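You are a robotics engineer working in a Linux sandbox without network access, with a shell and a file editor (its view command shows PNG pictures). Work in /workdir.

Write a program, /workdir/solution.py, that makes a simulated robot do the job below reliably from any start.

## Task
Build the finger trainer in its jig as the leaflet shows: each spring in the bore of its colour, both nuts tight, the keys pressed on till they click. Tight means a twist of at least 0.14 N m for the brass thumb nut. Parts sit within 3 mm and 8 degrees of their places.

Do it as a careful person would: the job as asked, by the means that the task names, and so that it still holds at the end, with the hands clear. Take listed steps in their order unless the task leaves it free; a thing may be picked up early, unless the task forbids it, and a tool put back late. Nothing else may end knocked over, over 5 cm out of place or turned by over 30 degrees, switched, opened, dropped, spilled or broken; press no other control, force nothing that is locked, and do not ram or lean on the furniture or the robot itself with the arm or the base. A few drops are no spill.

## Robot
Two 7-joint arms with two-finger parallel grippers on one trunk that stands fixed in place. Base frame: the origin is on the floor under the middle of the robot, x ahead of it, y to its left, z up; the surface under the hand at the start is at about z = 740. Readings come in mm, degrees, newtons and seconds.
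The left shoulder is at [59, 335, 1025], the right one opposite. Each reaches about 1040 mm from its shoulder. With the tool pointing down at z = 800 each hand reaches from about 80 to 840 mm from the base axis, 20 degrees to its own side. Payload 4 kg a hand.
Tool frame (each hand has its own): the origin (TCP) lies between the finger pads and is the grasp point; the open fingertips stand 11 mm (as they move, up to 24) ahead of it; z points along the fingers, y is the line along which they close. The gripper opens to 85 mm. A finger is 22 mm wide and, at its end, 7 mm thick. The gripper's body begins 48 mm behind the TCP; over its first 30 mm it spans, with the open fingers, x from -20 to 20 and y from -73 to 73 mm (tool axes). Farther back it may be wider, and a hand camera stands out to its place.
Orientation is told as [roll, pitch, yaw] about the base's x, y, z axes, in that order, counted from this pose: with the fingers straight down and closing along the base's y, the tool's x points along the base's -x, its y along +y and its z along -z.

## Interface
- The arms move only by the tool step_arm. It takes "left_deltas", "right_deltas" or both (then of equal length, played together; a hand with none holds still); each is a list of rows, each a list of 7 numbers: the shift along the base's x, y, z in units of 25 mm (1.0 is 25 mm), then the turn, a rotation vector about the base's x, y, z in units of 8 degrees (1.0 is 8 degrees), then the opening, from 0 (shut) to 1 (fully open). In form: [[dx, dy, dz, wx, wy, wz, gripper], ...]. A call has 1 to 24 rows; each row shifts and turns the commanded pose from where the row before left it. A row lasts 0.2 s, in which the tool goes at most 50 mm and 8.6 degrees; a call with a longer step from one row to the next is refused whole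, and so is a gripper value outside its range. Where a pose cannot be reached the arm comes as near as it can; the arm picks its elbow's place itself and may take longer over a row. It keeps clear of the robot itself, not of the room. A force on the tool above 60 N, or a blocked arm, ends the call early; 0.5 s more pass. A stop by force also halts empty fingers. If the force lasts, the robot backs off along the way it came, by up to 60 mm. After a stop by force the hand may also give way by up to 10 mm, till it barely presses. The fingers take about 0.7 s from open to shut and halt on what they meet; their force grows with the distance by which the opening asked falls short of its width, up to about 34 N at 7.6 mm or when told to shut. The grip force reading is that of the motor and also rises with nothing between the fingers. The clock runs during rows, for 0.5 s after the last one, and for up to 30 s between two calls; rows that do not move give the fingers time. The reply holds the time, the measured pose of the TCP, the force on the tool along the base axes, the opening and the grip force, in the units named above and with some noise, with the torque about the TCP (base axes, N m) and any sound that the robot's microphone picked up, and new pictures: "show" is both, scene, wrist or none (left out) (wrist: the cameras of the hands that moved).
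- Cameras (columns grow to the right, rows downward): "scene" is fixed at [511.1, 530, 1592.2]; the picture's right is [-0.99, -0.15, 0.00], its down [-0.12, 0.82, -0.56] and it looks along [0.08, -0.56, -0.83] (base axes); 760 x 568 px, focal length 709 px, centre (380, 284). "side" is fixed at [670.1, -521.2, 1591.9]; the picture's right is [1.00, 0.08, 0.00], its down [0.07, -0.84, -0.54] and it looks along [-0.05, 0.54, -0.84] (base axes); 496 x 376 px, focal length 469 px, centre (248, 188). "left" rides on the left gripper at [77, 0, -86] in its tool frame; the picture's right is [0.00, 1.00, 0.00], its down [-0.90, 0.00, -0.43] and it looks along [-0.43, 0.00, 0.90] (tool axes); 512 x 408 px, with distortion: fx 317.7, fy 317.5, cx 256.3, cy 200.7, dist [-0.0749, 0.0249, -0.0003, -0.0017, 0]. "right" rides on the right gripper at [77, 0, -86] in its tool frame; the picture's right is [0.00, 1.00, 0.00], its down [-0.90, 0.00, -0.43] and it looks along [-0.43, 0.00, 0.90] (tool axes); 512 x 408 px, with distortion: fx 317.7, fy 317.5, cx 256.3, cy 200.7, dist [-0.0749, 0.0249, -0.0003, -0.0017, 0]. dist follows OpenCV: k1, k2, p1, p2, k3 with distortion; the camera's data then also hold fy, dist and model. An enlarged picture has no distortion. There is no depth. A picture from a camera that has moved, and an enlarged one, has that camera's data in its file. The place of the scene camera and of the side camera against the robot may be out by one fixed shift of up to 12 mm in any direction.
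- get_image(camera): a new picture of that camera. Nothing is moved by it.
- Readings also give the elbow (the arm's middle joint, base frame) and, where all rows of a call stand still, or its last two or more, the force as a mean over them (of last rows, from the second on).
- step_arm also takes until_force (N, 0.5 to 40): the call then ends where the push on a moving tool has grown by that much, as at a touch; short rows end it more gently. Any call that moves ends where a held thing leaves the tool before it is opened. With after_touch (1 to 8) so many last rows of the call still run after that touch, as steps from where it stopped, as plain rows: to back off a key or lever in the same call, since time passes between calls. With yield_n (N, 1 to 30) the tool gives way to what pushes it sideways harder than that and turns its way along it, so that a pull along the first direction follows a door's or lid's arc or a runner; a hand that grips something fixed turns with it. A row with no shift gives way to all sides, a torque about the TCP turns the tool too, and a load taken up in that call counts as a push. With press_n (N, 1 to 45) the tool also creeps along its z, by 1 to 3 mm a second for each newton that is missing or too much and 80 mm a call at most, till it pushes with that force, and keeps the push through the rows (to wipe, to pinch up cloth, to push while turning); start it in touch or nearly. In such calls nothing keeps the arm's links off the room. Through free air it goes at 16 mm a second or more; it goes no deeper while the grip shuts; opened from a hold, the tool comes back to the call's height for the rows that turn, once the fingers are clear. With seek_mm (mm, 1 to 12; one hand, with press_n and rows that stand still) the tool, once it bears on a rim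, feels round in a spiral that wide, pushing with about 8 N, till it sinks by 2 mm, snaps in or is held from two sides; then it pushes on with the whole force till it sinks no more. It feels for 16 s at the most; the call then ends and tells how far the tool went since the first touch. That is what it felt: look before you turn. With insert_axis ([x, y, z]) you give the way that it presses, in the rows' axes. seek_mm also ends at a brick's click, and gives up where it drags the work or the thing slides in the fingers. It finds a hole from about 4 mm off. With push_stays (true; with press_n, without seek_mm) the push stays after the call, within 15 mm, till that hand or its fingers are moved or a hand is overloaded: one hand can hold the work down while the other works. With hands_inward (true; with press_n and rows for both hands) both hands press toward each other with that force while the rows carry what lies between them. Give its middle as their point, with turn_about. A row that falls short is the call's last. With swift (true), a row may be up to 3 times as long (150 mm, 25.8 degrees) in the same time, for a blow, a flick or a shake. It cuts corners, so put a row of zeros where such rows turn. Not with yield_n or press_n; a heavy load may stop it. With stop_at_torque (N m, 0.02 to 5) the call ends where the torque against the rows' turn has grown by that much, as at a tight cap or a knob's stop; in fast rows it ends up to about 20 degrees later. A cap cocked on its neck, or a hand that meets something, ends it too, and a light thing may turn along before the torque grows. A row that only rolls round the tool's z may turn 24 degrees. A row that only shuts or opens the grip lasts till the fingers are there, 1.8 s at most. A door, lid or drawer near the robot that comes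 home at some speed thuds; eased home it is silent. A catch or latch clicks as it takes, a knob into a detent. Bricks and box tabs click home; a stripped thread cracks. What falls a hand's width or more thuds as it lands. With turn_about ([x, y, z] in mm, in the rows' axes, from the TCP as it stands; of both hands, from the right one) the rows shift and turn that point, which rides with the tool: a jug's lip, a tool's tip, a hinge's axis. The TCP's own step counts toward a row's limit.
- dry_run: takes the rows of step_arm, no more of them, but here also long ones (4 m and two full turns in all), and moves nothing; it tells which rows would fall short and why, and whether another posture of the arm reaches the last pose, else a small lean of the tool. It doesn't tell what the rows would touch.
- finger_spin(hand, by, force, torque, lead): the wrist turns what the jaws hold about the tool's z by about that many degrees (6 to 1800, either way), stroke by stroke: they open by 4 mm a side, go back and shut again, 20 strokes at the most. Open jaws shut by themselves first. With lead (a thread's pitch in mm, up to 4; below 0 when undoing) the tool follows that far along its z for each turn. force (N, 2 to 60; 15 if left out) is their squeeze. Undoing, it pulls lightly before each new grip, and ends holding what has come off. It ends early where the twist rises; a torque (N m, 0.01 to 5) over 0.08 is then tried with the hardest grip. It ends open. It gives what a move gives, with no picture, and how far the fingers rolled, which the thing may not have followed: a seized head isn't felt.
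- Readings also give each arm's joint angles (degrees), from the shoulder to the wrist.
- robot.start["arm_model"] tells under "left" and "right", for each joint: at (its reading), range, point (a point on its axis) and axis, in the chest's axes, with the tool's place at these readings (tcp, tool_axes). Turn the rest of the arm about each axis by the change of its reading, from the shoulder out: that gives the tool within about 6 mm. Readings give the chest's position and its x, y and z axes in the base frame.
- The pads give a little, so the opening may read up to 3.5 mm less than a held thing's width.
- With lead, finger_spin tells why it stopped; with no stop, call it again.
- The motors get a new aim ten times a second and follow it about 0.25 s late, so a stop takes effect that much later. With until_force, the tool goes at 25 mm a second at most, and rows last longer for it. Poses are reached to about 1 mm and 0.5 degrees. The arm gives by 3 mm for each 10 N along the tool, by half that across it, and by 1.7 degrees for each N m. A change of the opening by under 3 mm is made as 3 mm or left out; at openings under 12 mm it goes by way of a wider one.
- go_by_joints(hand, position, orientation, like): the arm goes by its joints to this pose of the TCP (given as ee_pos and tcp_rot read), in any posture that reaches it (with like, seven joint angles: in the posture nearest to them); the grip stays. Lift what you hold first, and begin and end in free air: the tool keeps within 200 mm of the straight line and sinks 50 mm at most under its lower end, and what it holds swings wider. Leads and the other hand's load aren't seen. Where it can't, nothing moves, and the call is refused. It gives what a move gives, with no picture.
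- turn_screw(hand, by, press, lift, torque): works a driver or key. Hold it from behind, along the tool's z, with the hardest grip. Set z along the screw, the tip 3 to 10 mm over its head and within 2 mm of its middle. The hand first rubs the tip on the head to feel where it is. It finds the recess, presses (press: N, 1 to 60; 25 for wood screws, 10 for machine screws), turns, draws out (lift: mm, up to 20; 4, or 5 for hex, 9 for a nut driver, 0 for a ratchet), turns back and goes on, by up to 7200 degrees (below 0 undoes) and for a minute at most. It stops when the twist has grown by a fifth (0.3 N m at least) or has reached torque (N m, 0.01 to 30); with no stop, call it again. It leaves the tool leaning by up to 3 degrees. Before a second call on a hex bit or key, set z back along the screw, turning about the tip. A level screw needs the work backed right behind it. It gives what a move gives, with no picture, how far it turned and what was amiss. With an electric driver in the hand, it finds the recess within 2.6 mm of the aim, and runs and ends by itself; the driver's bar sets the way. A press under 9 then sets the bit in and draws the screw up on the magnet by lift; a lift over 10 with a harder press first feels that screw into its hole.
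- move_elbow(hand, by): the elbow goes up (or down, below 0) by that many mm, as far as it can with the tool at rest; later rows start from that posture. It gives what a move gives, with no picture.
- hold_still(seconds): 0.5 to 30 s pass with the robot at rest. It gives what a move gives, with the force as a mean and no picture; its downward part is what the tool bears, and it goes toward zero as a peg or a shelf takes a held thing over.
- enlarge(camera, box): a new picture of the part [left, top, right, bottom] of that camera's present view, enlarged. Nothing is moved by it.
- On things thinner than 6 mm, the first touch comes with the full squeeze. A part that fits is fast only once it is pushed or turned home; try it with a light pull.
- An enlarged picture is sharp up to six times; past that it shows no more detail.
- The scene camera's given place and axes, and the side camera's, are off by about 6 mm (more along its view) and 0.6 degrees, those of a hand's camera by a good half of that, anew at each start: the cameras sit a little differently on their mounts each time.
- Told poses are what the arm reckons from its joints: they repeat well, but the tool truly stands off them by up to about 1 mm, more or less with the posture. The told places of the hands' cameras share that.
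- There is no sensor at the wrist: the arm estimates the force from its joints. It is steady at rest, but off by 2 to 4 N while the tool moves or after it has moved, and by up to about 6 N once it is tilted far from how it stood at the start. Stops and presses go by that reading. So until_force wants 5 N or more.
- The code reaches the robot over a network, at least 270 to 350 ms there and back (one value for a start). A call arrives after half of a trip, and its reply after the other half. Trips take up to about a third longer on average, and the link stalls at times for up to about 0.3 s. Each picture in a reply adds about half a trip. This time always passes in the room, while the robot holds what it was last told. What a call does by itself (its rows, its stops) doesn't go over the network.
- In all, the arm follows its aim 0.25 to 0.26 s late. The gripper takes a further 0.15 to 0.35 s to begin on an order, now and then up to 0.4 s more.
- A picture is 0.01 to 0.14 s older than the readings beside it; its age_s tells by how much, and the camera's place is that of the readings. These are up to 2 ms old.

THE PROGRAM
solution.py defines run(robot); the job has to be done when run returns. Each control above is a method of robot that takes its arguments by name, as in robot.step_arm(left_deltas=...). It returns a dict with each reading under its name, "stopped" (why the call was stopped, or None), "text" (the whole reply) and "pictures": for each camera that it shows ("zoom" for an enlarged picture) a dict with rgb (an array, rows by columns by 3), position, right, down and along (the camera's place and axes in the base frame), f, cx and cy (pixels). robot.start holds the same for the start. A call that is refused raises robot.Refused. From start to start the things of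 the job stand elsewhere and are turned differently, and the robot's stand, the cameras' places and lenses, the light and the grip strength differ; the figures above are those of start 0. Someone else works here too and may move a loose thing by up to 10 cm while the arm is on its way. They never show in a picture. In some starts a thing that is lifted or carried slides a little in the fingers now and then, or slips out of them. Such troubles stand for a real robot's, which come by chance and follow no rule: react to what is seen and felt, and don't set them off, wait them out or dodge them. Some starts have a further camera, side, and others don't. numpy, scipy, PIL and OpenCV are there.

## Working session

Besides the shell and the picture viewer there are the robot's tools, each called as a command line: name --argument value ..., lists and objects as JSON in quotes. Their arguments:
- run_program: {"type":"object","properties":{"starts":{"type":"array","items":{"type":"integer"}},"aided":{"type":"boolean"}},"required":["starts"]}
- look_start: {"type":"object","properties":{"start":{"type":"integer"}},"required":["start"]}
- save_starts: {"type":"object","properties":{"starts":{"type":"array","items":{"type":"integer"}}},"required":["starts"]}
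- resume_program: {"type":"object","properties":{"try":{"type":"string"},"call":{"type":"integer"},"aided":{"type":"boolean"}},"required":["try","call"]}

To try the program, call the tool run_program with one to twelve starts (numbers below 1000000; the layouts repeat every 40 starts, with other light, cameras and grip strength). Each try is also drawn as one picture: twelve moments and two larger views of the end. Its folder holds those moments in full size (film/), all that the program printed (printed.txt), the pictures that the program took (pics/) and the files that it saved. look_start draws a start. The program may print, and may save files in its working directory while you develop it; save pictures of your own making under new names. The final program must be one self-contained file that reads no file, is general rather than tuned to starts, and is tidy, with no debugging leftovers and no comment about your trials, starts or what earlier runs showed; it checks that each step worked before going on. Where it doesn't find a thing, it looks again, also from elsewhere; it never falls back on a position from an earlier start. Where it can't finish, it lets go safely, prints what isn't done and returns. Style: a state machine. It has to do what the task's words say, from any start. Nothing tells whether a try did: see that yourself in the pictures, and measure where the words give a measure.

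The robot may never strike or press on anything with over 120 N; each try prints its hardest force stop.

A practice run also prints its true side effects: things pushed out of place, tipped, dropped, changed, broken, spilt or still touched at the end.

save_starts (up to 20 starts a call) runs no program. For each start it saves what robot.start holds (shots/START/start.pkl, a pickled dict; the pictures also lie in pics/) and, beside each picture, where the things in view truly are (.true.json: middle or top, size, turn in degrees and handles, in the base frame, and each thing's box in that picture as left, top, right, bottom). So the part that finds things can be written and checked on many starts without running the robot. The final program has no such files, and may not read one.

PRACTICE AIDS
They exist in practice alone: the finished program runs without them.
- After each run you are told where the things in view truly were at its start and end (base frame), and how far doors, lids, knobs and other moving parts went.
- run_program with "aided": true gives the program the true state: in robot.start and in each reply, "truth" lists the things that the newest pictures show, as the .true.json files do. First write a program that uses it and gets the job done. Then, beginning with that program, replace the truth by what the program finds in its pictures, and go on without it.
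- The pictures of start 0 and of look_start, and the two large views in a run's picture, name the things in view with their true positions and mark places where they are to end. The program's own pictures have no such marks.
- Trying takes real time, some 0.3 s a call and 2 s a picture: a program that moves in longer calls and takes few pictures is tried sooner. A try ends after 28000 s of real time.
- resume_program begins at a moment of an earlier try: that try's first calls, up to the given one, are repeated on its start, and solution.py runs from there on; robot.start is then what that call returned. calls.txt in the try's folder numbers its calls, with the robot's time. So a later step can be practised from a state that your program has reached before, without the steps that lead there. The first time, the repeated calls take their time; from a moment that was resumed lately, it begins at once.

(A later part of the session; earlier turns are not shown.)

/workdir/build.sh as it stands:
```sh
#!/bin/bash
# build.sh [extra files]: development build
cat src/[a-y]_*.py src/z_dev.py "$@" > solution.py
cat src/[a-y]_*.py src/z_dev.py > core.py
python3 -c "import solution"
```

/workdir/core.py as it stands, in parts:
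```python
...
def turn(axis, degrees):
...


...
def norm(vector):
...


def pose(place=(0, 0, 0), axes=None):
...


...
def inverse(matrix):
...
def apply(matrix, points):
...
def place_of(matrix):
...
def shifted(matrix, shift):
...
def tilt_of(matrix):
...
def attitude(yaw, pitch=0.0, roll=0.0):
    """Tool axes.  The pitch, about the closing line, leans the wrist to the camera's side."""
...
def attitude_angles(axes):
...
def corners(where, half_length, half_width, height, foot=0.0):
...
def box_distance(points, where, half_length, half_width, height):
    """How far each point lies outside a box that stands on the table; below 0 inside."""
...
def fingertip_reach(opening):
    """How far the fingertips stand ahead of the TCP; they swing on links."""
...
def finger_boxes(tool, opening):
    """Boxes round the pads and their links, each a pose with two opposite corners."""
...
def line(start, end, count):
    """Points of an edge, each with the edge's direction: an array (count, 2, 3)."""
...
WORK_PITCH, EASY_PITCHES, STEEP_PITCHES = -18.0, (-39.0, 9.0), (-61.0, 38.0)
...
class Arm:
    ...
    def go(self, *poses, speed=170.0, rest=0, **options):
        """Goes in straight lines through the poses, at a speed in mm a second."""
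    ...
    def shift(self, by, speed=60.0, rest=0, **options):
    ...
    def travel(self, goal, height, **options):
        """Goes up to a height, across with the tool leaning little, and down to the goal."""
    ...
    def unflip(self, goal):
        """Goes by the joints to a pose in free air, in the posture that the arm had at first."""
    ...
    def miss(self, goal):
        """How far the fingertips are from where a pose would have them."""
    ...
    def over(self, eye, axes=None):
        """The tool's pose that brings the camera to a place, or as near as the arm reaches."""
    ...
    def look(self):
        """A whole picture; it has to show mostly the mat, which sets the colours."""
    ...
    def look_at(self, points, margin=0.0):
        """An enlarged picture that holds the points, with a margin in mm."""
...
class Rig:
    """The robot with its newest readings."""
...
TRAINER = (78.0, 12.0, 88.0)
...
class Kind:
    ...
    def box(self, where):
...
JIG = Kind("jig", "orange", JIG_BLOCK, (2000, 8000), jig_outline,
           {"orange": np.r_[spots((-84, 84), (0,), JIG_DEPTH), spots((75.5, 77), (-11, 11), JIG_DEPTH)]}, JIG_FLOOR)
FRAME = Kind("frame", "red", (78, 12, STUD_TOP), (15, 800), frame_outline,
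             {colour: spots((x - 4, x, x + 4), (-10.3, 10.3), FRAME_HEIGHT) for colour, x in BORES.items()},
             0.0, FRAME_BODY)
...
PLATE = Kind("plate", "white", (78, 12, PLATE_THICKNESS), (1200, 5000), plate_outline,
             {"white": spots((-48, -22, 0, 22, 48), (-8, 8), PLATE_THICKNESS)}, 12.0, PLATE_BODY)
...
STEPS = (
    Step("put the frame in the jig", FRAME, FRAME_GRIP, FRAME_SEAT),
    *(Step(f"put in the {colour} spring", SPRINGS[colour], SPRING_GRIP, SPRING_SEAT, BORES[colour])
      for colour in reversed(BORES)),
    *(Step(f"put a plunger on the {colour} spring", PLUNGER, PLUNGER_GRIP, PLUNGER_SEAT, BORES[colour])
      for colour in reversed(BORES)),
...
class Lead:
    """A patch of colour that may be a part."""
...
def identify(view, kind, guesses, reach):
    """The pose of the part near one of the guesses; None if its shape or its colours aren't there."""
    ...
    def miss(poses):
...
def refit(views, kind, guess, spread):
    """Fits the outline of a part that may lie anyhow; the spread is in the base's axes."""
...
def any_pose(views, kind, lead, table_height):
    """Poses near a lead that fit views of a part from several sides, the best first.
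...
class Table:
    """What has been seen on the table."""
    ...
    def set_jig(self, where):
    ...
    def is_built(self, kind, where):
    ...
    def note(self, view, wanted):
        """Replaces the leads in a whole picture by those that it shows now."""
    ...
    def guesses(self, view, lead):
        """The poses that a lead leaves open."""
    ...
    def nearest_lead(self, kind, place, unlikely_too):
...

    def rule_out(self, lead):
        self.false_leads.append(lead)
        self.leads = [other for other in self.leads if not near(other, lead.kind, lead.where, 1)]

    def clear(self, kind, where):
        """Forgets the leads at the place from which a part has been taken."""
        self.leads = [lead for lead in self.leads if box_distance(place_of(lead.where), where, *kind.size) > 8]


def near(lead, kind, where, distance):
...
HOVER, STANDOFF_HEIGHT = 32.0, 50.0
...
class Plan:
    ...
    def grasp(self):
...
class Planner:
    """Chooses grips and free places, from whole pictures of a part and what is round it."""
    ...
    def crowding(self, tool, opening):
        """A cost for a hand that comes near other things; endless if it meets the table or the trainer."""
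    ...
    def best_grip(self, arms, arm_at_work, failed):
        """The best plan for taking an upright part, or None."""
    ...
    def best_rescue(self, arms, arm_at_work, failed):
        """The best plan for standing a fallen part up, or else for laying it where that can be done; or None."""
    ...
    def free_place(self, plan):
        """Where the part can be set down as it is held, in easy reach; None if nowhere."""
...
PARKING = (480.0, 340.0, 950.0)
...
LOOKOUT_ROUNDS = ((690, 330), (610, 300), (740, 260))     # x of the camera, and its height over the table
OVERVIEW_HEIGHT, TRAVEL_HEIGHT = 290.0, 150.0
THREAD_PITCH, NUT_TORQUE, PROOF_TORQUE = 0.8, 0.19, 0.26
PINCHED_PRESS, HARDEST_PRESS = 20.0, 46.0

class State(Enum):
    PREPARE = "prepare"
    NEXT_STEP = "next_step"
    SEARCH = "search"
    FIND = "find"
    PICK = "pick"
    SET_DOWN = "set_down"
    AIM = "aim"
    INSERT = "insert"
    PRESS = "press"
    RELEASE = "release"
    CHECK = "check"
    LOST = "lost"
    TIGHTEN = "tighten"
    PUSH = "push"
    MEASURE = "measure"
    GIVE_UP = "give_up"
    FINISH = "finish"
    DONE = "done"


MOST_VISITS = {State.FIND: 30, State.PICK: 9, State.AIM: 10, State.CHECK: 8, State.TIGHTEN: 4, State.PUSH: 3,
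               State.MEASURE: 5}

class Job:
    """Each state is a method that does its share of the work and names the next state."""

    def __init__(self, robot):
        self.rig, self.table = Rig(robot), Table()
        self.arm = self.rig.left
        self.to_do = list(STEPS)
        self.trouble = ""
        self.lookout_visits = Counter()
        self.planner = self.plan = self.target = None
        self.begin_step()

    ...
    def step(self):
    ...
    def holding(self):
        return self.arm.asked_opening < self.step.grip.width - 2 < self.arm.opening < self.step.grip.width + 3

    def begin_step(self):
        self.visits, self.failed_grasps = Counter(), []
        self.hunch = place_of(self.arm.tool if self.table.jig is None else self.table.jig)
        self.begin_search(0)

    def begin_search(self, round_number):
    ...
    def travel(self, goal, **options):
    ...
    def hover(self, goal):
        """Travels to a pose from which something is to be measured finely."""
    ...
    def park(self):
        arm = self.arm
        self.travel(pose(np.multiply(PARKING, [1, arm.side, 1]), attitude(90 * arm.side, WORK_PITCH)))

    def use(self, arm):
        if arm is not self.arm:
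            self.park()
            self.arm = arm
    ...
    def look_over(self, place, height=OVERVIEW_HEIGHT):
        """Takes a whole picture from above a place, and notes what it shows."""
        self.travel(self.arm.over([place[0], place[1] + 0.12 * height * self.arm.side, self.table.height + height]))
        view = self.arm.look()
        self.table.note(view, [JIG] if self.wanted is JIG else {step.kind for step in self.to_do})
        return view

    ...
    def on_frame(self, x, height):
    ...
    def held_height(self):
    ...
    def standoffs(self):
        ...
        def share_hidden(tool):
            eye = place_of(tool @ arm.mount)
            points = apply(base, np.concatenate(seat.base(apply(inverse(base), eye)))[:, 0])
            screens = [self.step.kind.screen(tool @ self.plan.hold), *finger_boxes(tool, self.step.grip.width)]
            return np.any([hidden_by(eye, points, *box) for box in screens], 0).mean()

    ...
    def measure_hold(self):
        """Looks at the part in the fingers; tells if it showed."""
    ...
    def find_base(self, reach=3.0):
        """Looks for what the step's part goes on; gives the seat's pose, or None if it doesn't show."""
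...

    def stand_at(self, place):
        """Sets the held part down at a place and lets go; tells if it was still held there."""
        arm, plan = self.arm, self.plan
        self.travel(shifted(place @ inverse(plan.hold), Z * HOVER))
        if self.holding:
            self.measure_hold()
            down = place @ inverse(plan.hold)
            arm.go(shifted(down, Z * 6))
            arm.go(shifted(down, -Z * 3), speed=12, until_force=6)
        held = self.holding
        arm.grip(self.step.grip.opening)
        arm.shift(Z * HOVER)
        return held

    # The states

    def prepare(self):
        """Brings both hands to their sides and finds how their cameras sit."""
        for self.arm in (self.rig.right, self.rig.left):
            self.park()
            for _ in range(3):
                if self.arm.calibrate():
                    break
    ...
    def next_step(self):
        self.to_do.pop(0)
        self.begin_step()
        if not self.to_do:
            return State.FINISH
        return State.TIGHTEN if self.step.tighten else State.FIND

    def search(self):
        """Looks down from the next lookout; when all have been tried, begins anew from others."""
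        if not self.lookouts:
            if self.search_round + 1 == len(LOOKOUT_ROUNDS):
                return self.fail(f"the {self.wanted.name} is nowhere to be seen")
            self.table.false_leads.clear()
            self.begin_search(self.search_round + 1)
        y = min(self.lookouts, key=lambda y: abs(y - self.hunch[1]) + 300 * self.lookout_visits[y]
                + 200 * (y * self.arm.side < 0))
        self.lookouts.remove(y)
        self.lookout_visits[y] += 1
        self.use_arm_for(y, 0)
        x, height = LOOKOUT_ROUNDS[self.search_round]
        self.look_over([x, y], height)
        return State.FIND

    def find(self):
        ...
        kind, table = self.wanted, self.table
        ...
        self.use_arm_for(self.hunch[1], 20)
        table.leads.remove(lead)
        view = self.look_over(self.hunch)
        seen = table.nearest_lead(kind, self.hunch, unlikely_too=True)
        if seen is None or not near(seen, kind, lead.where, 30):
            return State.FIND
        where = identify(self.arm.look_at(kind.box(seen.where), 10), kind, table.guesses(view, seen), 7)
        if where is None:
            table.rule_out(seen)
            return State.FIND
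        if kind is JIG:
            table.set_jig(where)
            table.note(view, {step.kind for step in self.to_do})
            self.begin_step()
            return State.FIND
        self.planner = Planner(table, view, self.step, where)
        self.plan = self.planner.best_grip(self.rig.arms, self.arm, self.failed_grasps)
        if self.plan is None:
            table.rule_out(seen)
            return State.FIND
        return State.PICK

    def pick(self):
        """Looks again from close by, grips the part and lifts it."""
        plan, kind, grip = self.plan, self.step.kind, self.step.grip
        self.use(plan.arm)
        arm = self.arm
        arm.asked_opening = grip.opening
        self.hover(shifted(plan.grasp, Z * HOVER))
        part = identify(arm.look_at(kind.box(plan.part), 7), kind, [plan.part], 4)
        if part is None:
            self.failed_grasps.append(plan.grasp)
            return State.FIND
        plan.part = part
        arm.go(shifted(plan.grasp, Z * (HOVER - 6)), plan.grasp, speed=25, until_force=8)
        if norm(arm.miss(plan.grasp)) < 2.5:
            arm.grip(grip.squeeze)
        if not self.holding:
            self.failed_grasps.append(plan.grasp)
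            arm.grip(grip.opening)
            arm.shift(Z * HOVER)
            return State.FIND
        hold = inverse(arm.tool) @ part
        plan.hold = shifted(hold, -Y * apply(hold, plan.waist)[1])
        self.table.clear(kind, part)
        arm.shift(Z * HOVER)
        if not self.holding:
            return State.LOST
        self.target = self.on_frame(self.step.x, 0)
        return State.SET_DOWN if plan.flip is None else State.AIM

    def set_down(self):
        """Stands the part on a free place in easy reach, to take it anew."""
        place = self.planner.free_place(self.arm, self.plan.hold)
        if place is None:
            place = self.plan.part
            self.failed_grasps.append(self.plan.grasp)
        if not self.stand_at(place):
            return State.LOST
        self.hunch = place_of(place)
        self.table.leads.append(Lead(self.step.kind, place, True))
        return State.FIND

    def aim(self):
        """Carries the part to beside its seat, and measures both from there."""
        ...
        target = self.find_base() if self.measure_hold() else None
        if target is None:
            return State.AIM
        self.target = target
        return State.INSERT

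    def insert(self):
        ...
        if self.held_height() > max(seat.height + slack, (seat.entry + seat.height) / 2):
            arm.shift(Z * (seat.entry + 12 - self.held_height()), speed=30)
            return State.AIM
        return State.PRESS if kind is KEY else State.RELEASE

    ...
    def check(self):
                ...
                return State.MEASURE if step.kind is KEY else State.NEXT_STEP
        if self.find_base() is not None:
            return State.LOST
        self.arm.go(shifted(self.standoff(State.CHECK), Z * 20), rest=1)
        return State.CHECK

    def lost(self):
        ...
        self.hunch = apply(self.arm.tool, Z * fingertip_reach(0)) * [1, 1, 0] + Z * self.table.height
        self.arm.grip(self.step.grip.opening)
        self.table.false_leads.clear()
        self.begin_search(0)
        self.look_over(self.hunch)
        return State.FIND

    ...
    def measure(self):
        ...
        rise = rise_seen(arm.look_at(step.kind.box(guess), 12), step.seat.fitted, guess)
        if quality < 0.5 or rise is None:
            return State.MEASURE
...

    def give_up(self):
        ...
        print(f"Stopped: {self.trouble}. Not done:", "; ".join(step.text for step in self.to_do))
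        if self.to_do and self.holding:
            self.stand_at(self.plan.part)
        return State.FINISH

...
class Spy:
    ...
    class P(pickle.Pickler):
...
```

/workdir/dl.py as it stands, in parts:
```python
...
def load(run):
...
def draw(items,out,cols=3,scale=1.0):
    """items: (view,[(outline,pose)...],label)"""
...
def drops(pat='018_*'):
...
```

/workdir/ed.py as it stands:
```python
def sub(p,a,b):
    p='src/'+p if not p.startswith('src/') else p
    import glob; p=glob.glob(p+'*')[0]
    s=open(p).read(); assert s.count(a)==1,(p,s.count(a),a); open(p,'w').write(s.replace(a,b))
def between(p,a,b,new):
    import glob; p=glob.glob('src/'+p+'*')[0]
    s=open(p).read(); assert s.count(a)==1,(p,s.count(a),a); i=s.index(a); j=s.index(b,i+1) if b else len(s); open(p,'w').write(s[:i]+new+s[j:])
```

```bash
cd /workdir && python3 - <<'E'
from ed import *
sub('g','''OVERVIEW_HEIGHT, TRAVEL_HEIGHT = 290.0, 150.0
''','''OVERVIEW_HEIGHT, TRAVEL_HEIGHT = 290.0, 150.0
NEAR_SIDE = (520.0, 150.0)      # the middle of the stretch of table on which fallen parts are stood up
''')
sub('g','''    PICK = "pick"
''','''    SURVEY = "survey"
    PICK = "pick"
''')
between('g','MOST_VISITS = ','class Job','''MOST_VISITS = {State.FIND: 70, State.PICK: 16, State.AIM: 12, State.CHECK: 12, State.TIGHTEN: 4, State.PUSH: 3,
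               State.MEASURE: 5}


''')
sub('g','self.planner = self.plan = self.target = None','self.lead = self.overview = self.planner = self.plan = self.target = None')
sub('g','''        return self.arm.asked_opening < self.step.grip.width - 2 < self.arm.opening < self.step.grip.width + 3
''','''        width = self.plan.grip.width
        return self.arm.asked_opening < width - 2 < self.arm.opening < width + 3
''')
sub('g','''        self.visits, self.failed_grasps = Counter(), []
''','''        self.visits, self.failed_grasps, self.plan = Counter(), [], None
''')
sub('g','''        arm = self.arm
        self.travel(pose(np.multiply(PARKING, [1, arm.side, 1]), attitude(90 * arm.side, WORK_PITCH)))
''','''        arm = self.arm
        aside = pose(np.multiply(PARKING, [1, arm.side, 1]), attitude(90 * arm.side, WORK_PITCH))
        self.travel(aside)
        if arm.wrist_flipped:
            arm.unflip(aside)
''')
sub('g','''        self.travel(self.arm.over([place[0], place[1] + 0.12''','''        if self.arm.wrist_flipped:
            self.park()
        self.travel(self.arm.over([place[0], place[1] + 0.12''')
sub('g','*finger_boxes(tool, self.step.grip.width)]','*finger_boxes(tool, self.plan.grip.width)]')
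between('g','    def stand_at(self, place):','    # The states','''    def put_at(self, place):
        """Sets the held part down at a place and lets go; tells if it was still held there."""
        arm, plan = self.arm, self.plan
        self.travel(shifted(place @ inverse(plan.hold), Z * HOVER))
        if self.holding:
            known = plan.rest is not None or self.measure_hold()
            down = place @ inverse(plan.hold)
            arm.go(shifted(down, Z * (6 if known else 20)))
            arm.go(shifted(down, -Z * (3 if known else 12)), speed=12, until_force=6)
        held = self.holding
        arm.grip(plan.grip.width + 14)
        arm.shift(Z * HOVER)
        return held

    def try_anew(self):
        """Aims again; but every third time the part is set down, to be looked at and taken afresh."""
        if self.visits[State.AIM] % 3:
            return State.AIM
        self.table.upset.add(self.step.kind)
        return State.SET_DOWN

''')
sub('g','''        self.to_do.pop(0)
        self.begin_step()
''','''        step = self.to_do.pop(0)
        if not step.tighten:
            self.table.built.append((step.kind, self.on_frame(step.x, step.seat.height)))
        self.begin_step()
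''')
sub('g','''            self.table.false_leads.clear()
            self.begin_search(self.search_round + 1)
''','''            if self.wanted is JIG or self.search_round == 0:
                self.table.doubt(self.wanted)
            self.begin_search(self.search_round + 1)
''')
between('g','        table.leads.remove(lead)\n','    def pick(self)','''        table.leads.remove(lead)
        view = self.look_over(self.hunch)
        seen = table.nearest_lead(kind, self.hunch, unlikely_too=True)
        if seen is None or not near(seen, kind, lead.where, 30):
            table.rule_out(lead)
            return State.FIND
        self.lead, self.overview = seen, view
        if kind in table.upset:
            return State.SURVEY
        where = identify(self.arm.look_at(kind.box(seen.where), 10), kind, table.guesses(view, seen), 7)
        if where is None:
            table.rule_out(seen)
            return State.FIND
        if kind is JIG:
            table.set_jig(where)
            table.note(view, {step.kind for step in self.to_do})
            self.begin_step()
            return State.FIND
        self.planner = Planner(table, [view], self.step, where)
        self.plan = self.planner.best_grip(self.rig.arms, self.arm, self.failed_grasps)
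        return State.SURVEY if self.plan is None else State.PICK

    def survey(self):
        """Looks at a lead from three sides, for a part that may lie anyhow, and chooses how to take it."""
        arm, kind, table, lead = self.arm, self.step.kind, self.table, self.lead
        ground = pose([*lead.where[:2, 3], table.height], lead.where[:3, :3])
        on_trainer = box_distance(place_of(ground), table.jig, *TRAINER) < 15
        space = corners(ground, kind.size[0] + 25, 30 + 30 * (kind is FRAME), 95 if on_trainer else 45)
        views, close_views = [self.overview], [arm.look_at(space)]
        for lean in (turn(X, 20), turn(X, -20)):
            self.travel(arm.over(place_of(ground) + lean @ Z * 270, lean @ attitude(90 * arm.side, WORK_PITCH)))
            views.append(arm.look())
            close_views.append(arm.look_at(space))
        poses = [where for where in any_pose(close_views, kind, lead.where, table.height)
                 if not table.is_built(kind, where)]
        self.plan = None
        if poses and tilt_of(poses[0]) < 0.5:
            self.planner = Planner(table, views, self.step, poses[0])
            self.plan = self.planner.best_grip(self.rig.arms, arm, self.failed_grasps)
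        if poses and self.plan is None:
            views.append(self.look_over(np.multiply(NEAR_SIDE, [1, arm.side]), 330))
            self.planner = Planner(table, views, self.step, poses[0])
            self.plan = self.planner.best_rescue(self.rig.arms, arm, self.failed_grasps)
        if self.plan is None:
            table.rule_out(lead)
            return State.FIND
        return State.PICK

''')
between('g','    def pick(self)','    def aim(self)','''    def pick(self):
        """Looks again from close by, grips the part and lifts it."""
        plan, kind, grip = self.plan, self.step.kind, self.plan.grip
        self.use(plan.arm)
        arm = self.arm
        arm.asked_opening = grip.opening
        self.hover(shifted(plan.grasp, Z * HOVER))
        view = arm.look_at(kind.box(plan.part), 7)
        if plan.rest is None:
            part = identify(view, kind, [plan.part], 4)
        else:
            part, quality = refit([view], kind, plan.part, [1.5, 1.5, 0.3, 0, 0, 2])
            part = part if quality > 0.5 else plan.part
        if part is None:
            return self.grasp_failed()
        plan.part = part
        arm.go(shifted(plan.grasp, Z * (HOVER - 6)), plan.grasp, speed=25, until_force=8)
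        if norm(arm.miss(plan.grasp)) < 2.5:
            arm.grip(grip.squeeze)
        if not self.holding:
            arm.grip(grip.opening)
            arm.shift(Z * HOVER)
            return self.grasp_failed()
        hold = inverse(arm.tool) @ part
        plan.hold = shifted(hold, -Y * apply(hold, plan.waist)[1])
        self.table.clear(kind, part)
        arm.shift(Z * HOVER)
        if not self.holding:
            return State.LOST
        self.target = self.on_frame(self.step.x, 0)
        return State.SET_DOWN if plan.flip is None else State.AIM

    def set_down(self):
        """Puts the part on a free place in easy reach, to take it anew."""
        place = self.planner.free_place(self.plan)
        if place is None:
            place = self.plan.part
            self.failed_grasps.append(self.plan.grasp)
        if not self.put_at(place):
            return State.LOST
        self.hunch = apply(place, self.step.kind.middle) * [1, 1, 0] + Z * self.table.height
        self.table.false_leads.clear()
        self.table.leads.append(Lead(self.step.kind, pose(self.hunch), True))
        return State.FIND

''')
sub('g','''    def try_anew(self):''','''    def grasp_failed(self):
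        """Notes the grasp, so that another is tried; after two, the part may not be standing as it should."""
        self.failed_grasps.append(self.plan.grasp)
        if len(self.failed_grasps) > 1:
            self.table.upset.add(self.step.kind)
        return State.FIND

    def try_anew(self):''')
sub('g','''        if target is None:
            return State.AIM
''','''        if target is None:
            return self.try_anew()
''')
sub('g','''            arm.shift(Z * (seat.entry + 12 - self.held_height()), speed=30)
            return State.AIM
''','''            arm.shift(Z * (seat.entry + 12 - self.held_height()), speed=30)
            return self.try_anew()
''')
sub('g','''        if self.find_base() is not None:
            return State.LOST
''','''        if self.visits[State.CHECK] % 3 == 0 or (step.kind is not PLATE and self.find_base() is not None):
            return State.LOST
''')
sub('g','''        self.arm.grip(self.step.grip.opening)
        self.table.false_leads.clear()
        self.begin_search(0)
''','''        self.arm.grip(self.plan.grip.width + 10)
        self.table.doubt(self.step.kind)
        self.begin_search(0)
''')
sub('g','if quality < 0.5 or rise is None:','if quality < 0.5 or rise is None or rise < -4:')
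sub('g','''        if self.to_do and self.holding:
            self.stand_at(self.plan.part)
''','''        if self.plan is not None and self.holding:
            self.put_at(self.plan.part)
''')
sub('e','''    def rule_out(self, lead):''','''    def doubt(self, kind):
        """From now on a part of this kind may lie anyhow, also where none was found before."""
        self.false_leads.clear()
        if kind is not JIG:
            self.upset.add(kind)

    def rule_out(self, lead):''')
sub('e','''        self.leads = [lead for lead in self.leads if box_distance(place_of(lead.where), where, *kind.size) > 8]
''','''        self.leads = [lead for lead in self.leads if not near(lead, kind, where @ pose(kind.middle), 10 + kind.size[0])]
''')
E
grep -n "def clear" -A4 src/e_parts.py; git diff 2>/dev/null | head -0
cat > t21.py <<'E'
import dl,sys,time,core,pickle,glob
from core import *
class Fake:
    def __init__(s,i): s.start=pickle.load(open(f'shots/{i}/start.pkl','rb'))
rig=Rig(Fake(0))
S={st.kind.name:st for st in STEPS if not st.tighten}; items=[]
for tag,name,t,V,jig,work in dl.drops():
    if name.split()[-1] not in sys.argv[1].split(','): continue
    st=S[name]; kind=st.kind; tb=Table(); tb.set_jig(jig); tb.work=work; tb.upset.add(kind)
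    if tag.split('/')[0] in('start9','start11'): tb.built=[(s.kind,work@pose([s.x,0,s.seat.height])) for s in STEPS[:5 if '9' in tag.split('/')[0] else 10]]
    tb.note(V[0],{kind}); c=np.array(t['centre'],float); lead=tb.nearest_lead(kind,c,True)
    if lead is None or norm((place_of(lead.where)-c)[:2])>40: L=pose([*c[:2],740],turn(Z,t['yaw'])); lk='NO LEAD'
    else: L=lead.where; lk='' if lead.likely else 'unlikely'
    R=any_pose(V[1:],kind,L,tb.height)
    if not R: print(tag,name,lk,'NO POSE'); continue
    T=R[0]; arm=rig.left if c[1]>0 else rig.right; t0=time.time()
    pl=Planner(tb,V[:1],st,T); plan=pl.best_grip(rig.arms,arm,[]) if tilt_of(T)<.5 else None
    plan=plan or pl.best_rescue(rig.arms,arm,[])
    s=f"{tag} {name[-7:]} {lk} {c} tilt {tilt_of(T):.0f}/{t['tilt']} "
    if plan is None: print(s,'NO PLAN',f"{time.time()-t0:.1f}s"); items.append((V[1],[],tag+' none')); continue
    s+=f"{plan.arm.name[0]} {attitude_angles(plan.grasp[:3,:3]).round()} w{plan.grip.width} o{plan.grip.opening-plan.grip.width:.0f} rest {plan.rest} crowd {pl.crowding(plan.grasp,plan.grip.opening):.1f} {time.time()-t0:.1f}s"
    if plan.rest is not None:
        t0=time.time(); plan.arm.aim=plan.grasp; P=pl.free_place(plan)
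        s+=' no place' if P is None else f" -> {apply(P,kind.middle).round()} {attitude_angles((P@inverse(plan.hold))[:3,:3]).round()} {time.time()-t0:.1f}s"
    print(s)
    o=plan.grip.opening; tip=fingertip_reach(o)
    def fingers(eye,o=o,tip=tip): return [line(a,b,10) for sd in(1,-1) for y in(o/2,o/2+7) for a,b in (((-11,sd*y,tip),(11,sd*y,tip)),((11,sd*y,tip),(11,sd*y,tip-15)),((-11,sd*y,tip),(-11,sd*y,tip-15)))]
    items.append((V[1],[(fingers,plan.grasp)],f'{tag} {plan.rest}'))
dl.draw(items,'view/a.png',int(sys.argv[2]),float(sys.argv[3]))
E
./build.sh && python3 t21.py spring,plunger,frame,plate,key,nut 7 0.55
```

```text
426:    def clear(self, kind, where):
427-        """Forgets the leads at the place from which a part has been taken."""
428-        self.leads = [lead for lead in self.leads if not near(lead, kind, where @ pose(kind.middle), 10 + kind.size[0])]
429-
430-
start10/16 frame  [595.  20. 752.] tilt 90/90 l [-180.   -8.   -0.] w16.0 o14 rest 90 crowd 0.0 0.1s -> [520. -30. 752.] [90. -8. -0.] 0.0s
start10/26  spring  [654. 213. 747.] tilt 90/90 l [165.  -8.  -0.] w12.7 o14 rest 90 crowd 0.0 0.1s -> [670. 210. 746.] [-90.  -8.   0.] 0.0s
start10/36  spring  [783. -80. 747.] tilt 90/90 r [140. -28.   0.] w12.7 o14 rest 90 crowd 0.0 0.1s -> [520.   0. 746.] [-90. -28.  -0.] 0.0s
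start10/46  spring  [681. 169. 747.] tilt 90/90 l [177.  -8.   0.] w12.7 o14 rest 90 crowd 0.4 0.2s -> [460. 120. 746.] [-90.  -8.   0.] 0.0s
start10/56  spring  [705. 165. 747.] tilt 90/90 l [99. -0. -0.] w39.7 o14 rest 90 crowd 0.0 0.4s -> [490.  90. 746.] [0. 0. 0.] 0.0s
start10/66 plunger  [642.  79. 746.] tilt 97/97 l [10. -8. -7.] w41.7 o14 rest 97 crowd 0.3 0.1s -> [490.  30. 747.] [-0. -8. -7.] 0.0s
start10/76 plunger  [647. 108. 746.] tilt 97/97 l [167. -18.   7.] w41.7 o5 rest 97 crowd 14.9 0.1s -> [520.  90. 747.] [-180.  -18.    7.] 0.0s
start10/87 plunger  [704.  55. 756.] tilt 97/97  NO PLAN 0.1s
start10/97 plunger  [805.  76. 746.] tilt 97/97 l [109. -28.  -7.] w41.7 o14 rest 97 crowd 0.0 0.0s no place
start10/108 plate NO LEAD [779. -57. 751.] tilt 45/46  NO PLAN 0.1s
start10/124 nut  [474. -72. 749.] tilt 90/90 r [-102.  -60.    0.] w18.2 o14 rest 0 crowd 0.0 0.1s -> [460. -90. 752.] [-90.  30.  -0.] 0.3s
start11/81 nut  [651. -79. 752.] tilt 0/0 r [-170.  -18.   -0.] w18.2 o14 rest None crowd 0.0 0.0s
start11/94 nut  [ 735. -242.  749.] tilt 90/90 r [177.  -0.  -0.] w24.2 o14 rest 90 crowd 0.1 0.4s no place
start11/104 key  [896. -22. 747.] tilt 180/180  NO PLAN 0.2s
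start11/114 key  [878. -52. 749.] tilt 90/90 r [159. -38.   0.] w18.8 o5 rest 90 crowd 7.0 0.1s -> [ 610. -150.  750.] [-90. -38.   0.] 0.1s
start11/124 key  [ 846. -282.  747.] tilt 180/180  NO PLAN 0.2s
start11/134 key  [451. -48. 749.] tilt 90/90 r [-137.   -8.   -0.] w18.8 o14 rest 90 crowd 0.0 0.1s -> [460. -60. 750.] [-90.  -8.   0.] 0.1s
start13/15 frame  [623.  27. 769.] tilt 73/73 l [163. -38.  -6.] w16.0 o14 rest 0 crowd 0.1 0.1s -> [490.   0. 774.] [90. 35. -0.] 0.1s
start13/25  spring  [797.  57. 747.] tilt 92/90 l [152. -18.  -2.] w39.7 o14 rest 90 crowd 0.0 0.1s -> [520.   0. 746.] [  0. -18.   0.] 0.0s
start18/16 frame  [808. 115. 752.] tilt 90/90 l [165. -18.  -0.] w16.0 o14 rest -90 crowd 0.0 0.0s no place
start18/26  spring  [702. -31. 770.] tilt 0/0 r [-94. -18.   0.] w12.7 o15 rest None crowd 0.0 0.0s
start18/36  spring  [534.  31. 747.] tilt 90/90 l [61. -8. -0.] w12.7 o14 rest 90 crowd 0.0 0.2s -> [550.  60. 746.] [-90.  -8.   0.] 0.1s
start18/46  spring  [686. 145. 760.] tilt 0/0 l [ 88. -18.  -0.] w12.7 o15 rest None crowd 0.0 0.0s
start18/56  spring  [698.  46. 757.] tilt 90/90  NO PLAN 1.5s
start18/66 plunger  [610. -15. 746.] tilt 97/97 r [-112.  -60.    0.] w7.6 o5 rest 0 crowd 0.5 0.1s -> [580. -90. 761.] [-90.  37.  -0.] 0.3s
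start18/76 plunger  [600.  93. 746.] tilt 97/97 l [158.  -8.   0.] w7.6 o14 rest 97 crowd 0.0 0.1s -> [490.  90. 746.] [90. -8.  0.] 0.0s
start18/87 plunger  [589.  16. 746.] tilt 97/97 l [139.  -8.   0.] w7.6 o14 rest 97 crowd 0.0 0.1s -> [460.   0. 746.] [90. -8.  0.] 0.0s
start18/97 plunger  [748. -20. 751.] tilt 69/69 r [173. -38.   0.] w7.6 o14 rest 0 crowd 2.1 0.1s -> [550. -60. 761.] [-90.  31.  -0.] 0.3s
start18/107 plate  [614. -23. 753.] tilt 14/14 r [142.  -8. -13.] w24.5 o14 rest 0 crowd 0.6 0.1s -> [460. -30. 743.] [90. -2.  0.] 0.1s
start18/119 nut  [ 602. -151.  752.] tilt 0/0 r [-86. -18.  -0.] w18.2 o14 rest None crowd 0.0 0.0s
start18/129 nut  [ 595. -343.  749.] tilt 90/90 r [155.  -8.  -0.] w18.2 o14 rest 90 crowd 0.0 0.1s -> [ 610. -330.  749.] [90. -8.  0.] 0.0s
start18/139 key  [538. 136. 747.] tilt 0/0 l [-113.  -18.    0.] w18.8 o13 rest None crowd 1.2 0.1s
start18/149 key  [780.   9. 747.] tilt 0/0 l [121. -18.   0.] w18.8 o13 rest None crowd 2.9 0.0s
start18/159 key  [ 834. -158.  749.] tilt 90/90 r [-109.  -38.    0.] w18.8 o14 rest 90 crowd 0.1 0.0s -> [ 670. -240.  749.] [ 90. -38.  -0.] 0.1s
start18/201 key  [875. -35. 749.] tilt 90/90 l [154. -38.  -0.] w14.0 o5 rest 90 crowd 14.2 0.1s no place
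start9/53 plunger  [645. -13. 746.] tilt 97/97  NO PLAN 0.1s
start9/63 plunger  [610.   1. 746.] tilt 97/97 l [15.  0. -0.] w7.6 o14 rest 97 crowd 0.3 0.1s -> [550. -30. 748.] [-90.   0.   0.] 0.1s
start9/75 plunger  NO POSE
start9/85 plunger  [620.  63. 746.] tilt 97/97 l [65. -0.  0.] w7.6 o14 rest 97 crowd 0.2 0.1s -> [490.   0. 748.] [-90.   0.   0.] 0.1s
start9/99 plate  [635. -43. 749.] tilt 10/9 r [-68.   0.   9.] w24.5 o14 rest 0 crowd 1.0 0.2s -> [490. -30. 744.] [-90.  -3.  -0.] 0.2s
start9/109 nut  [ 696. -161.  749.] tilt 90/90 r [-177.   -8.   -0.] w18.2 o14 rest 90 crowd 0.0 0.1s -> [ 580. -240.  750.] [-90.  -8.   0.] 0.1s
start9/122 nut  [ 524. -149.  752.] tilt 0/0 r [-74. -18.  -0.] w18.2 o14 rest None crowd 0.2 0.0s
start9/132 key  [807.  17. 747.] tilt 180/180  NO PLAN 0.2s
start9/142 key  [ 572. -126.  749.] tilt 90/90 r [156.  -8.  -0.] w18.8 o14 rest 90 crowd 0.8 0.3s -> [ 610. -180.  751.] [-90.  -8.   0.] 0.1s
start9/152 key  [640. -57. 749.] tilt 90/90 r [-179.    8.    0.] w18.8 o14 rest 90 crowd 3.8 2.2s -> [490. -30. 751.] [90.  8.  0.] 0.1s
start9/162 key  [ 572. -149.  747.] tilt 0/0 r [-68. -18.   0.] w18.8 o13 rest None crowd 0.2 0.0s/workdir/core.py:1468: UserWarning: Gimbal lock detected. Setting third angle to zero since it is not possible to uniquely determine all angles.
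  if tilt == 180 or not any(arm.can_lean(down) for down in downs):
```

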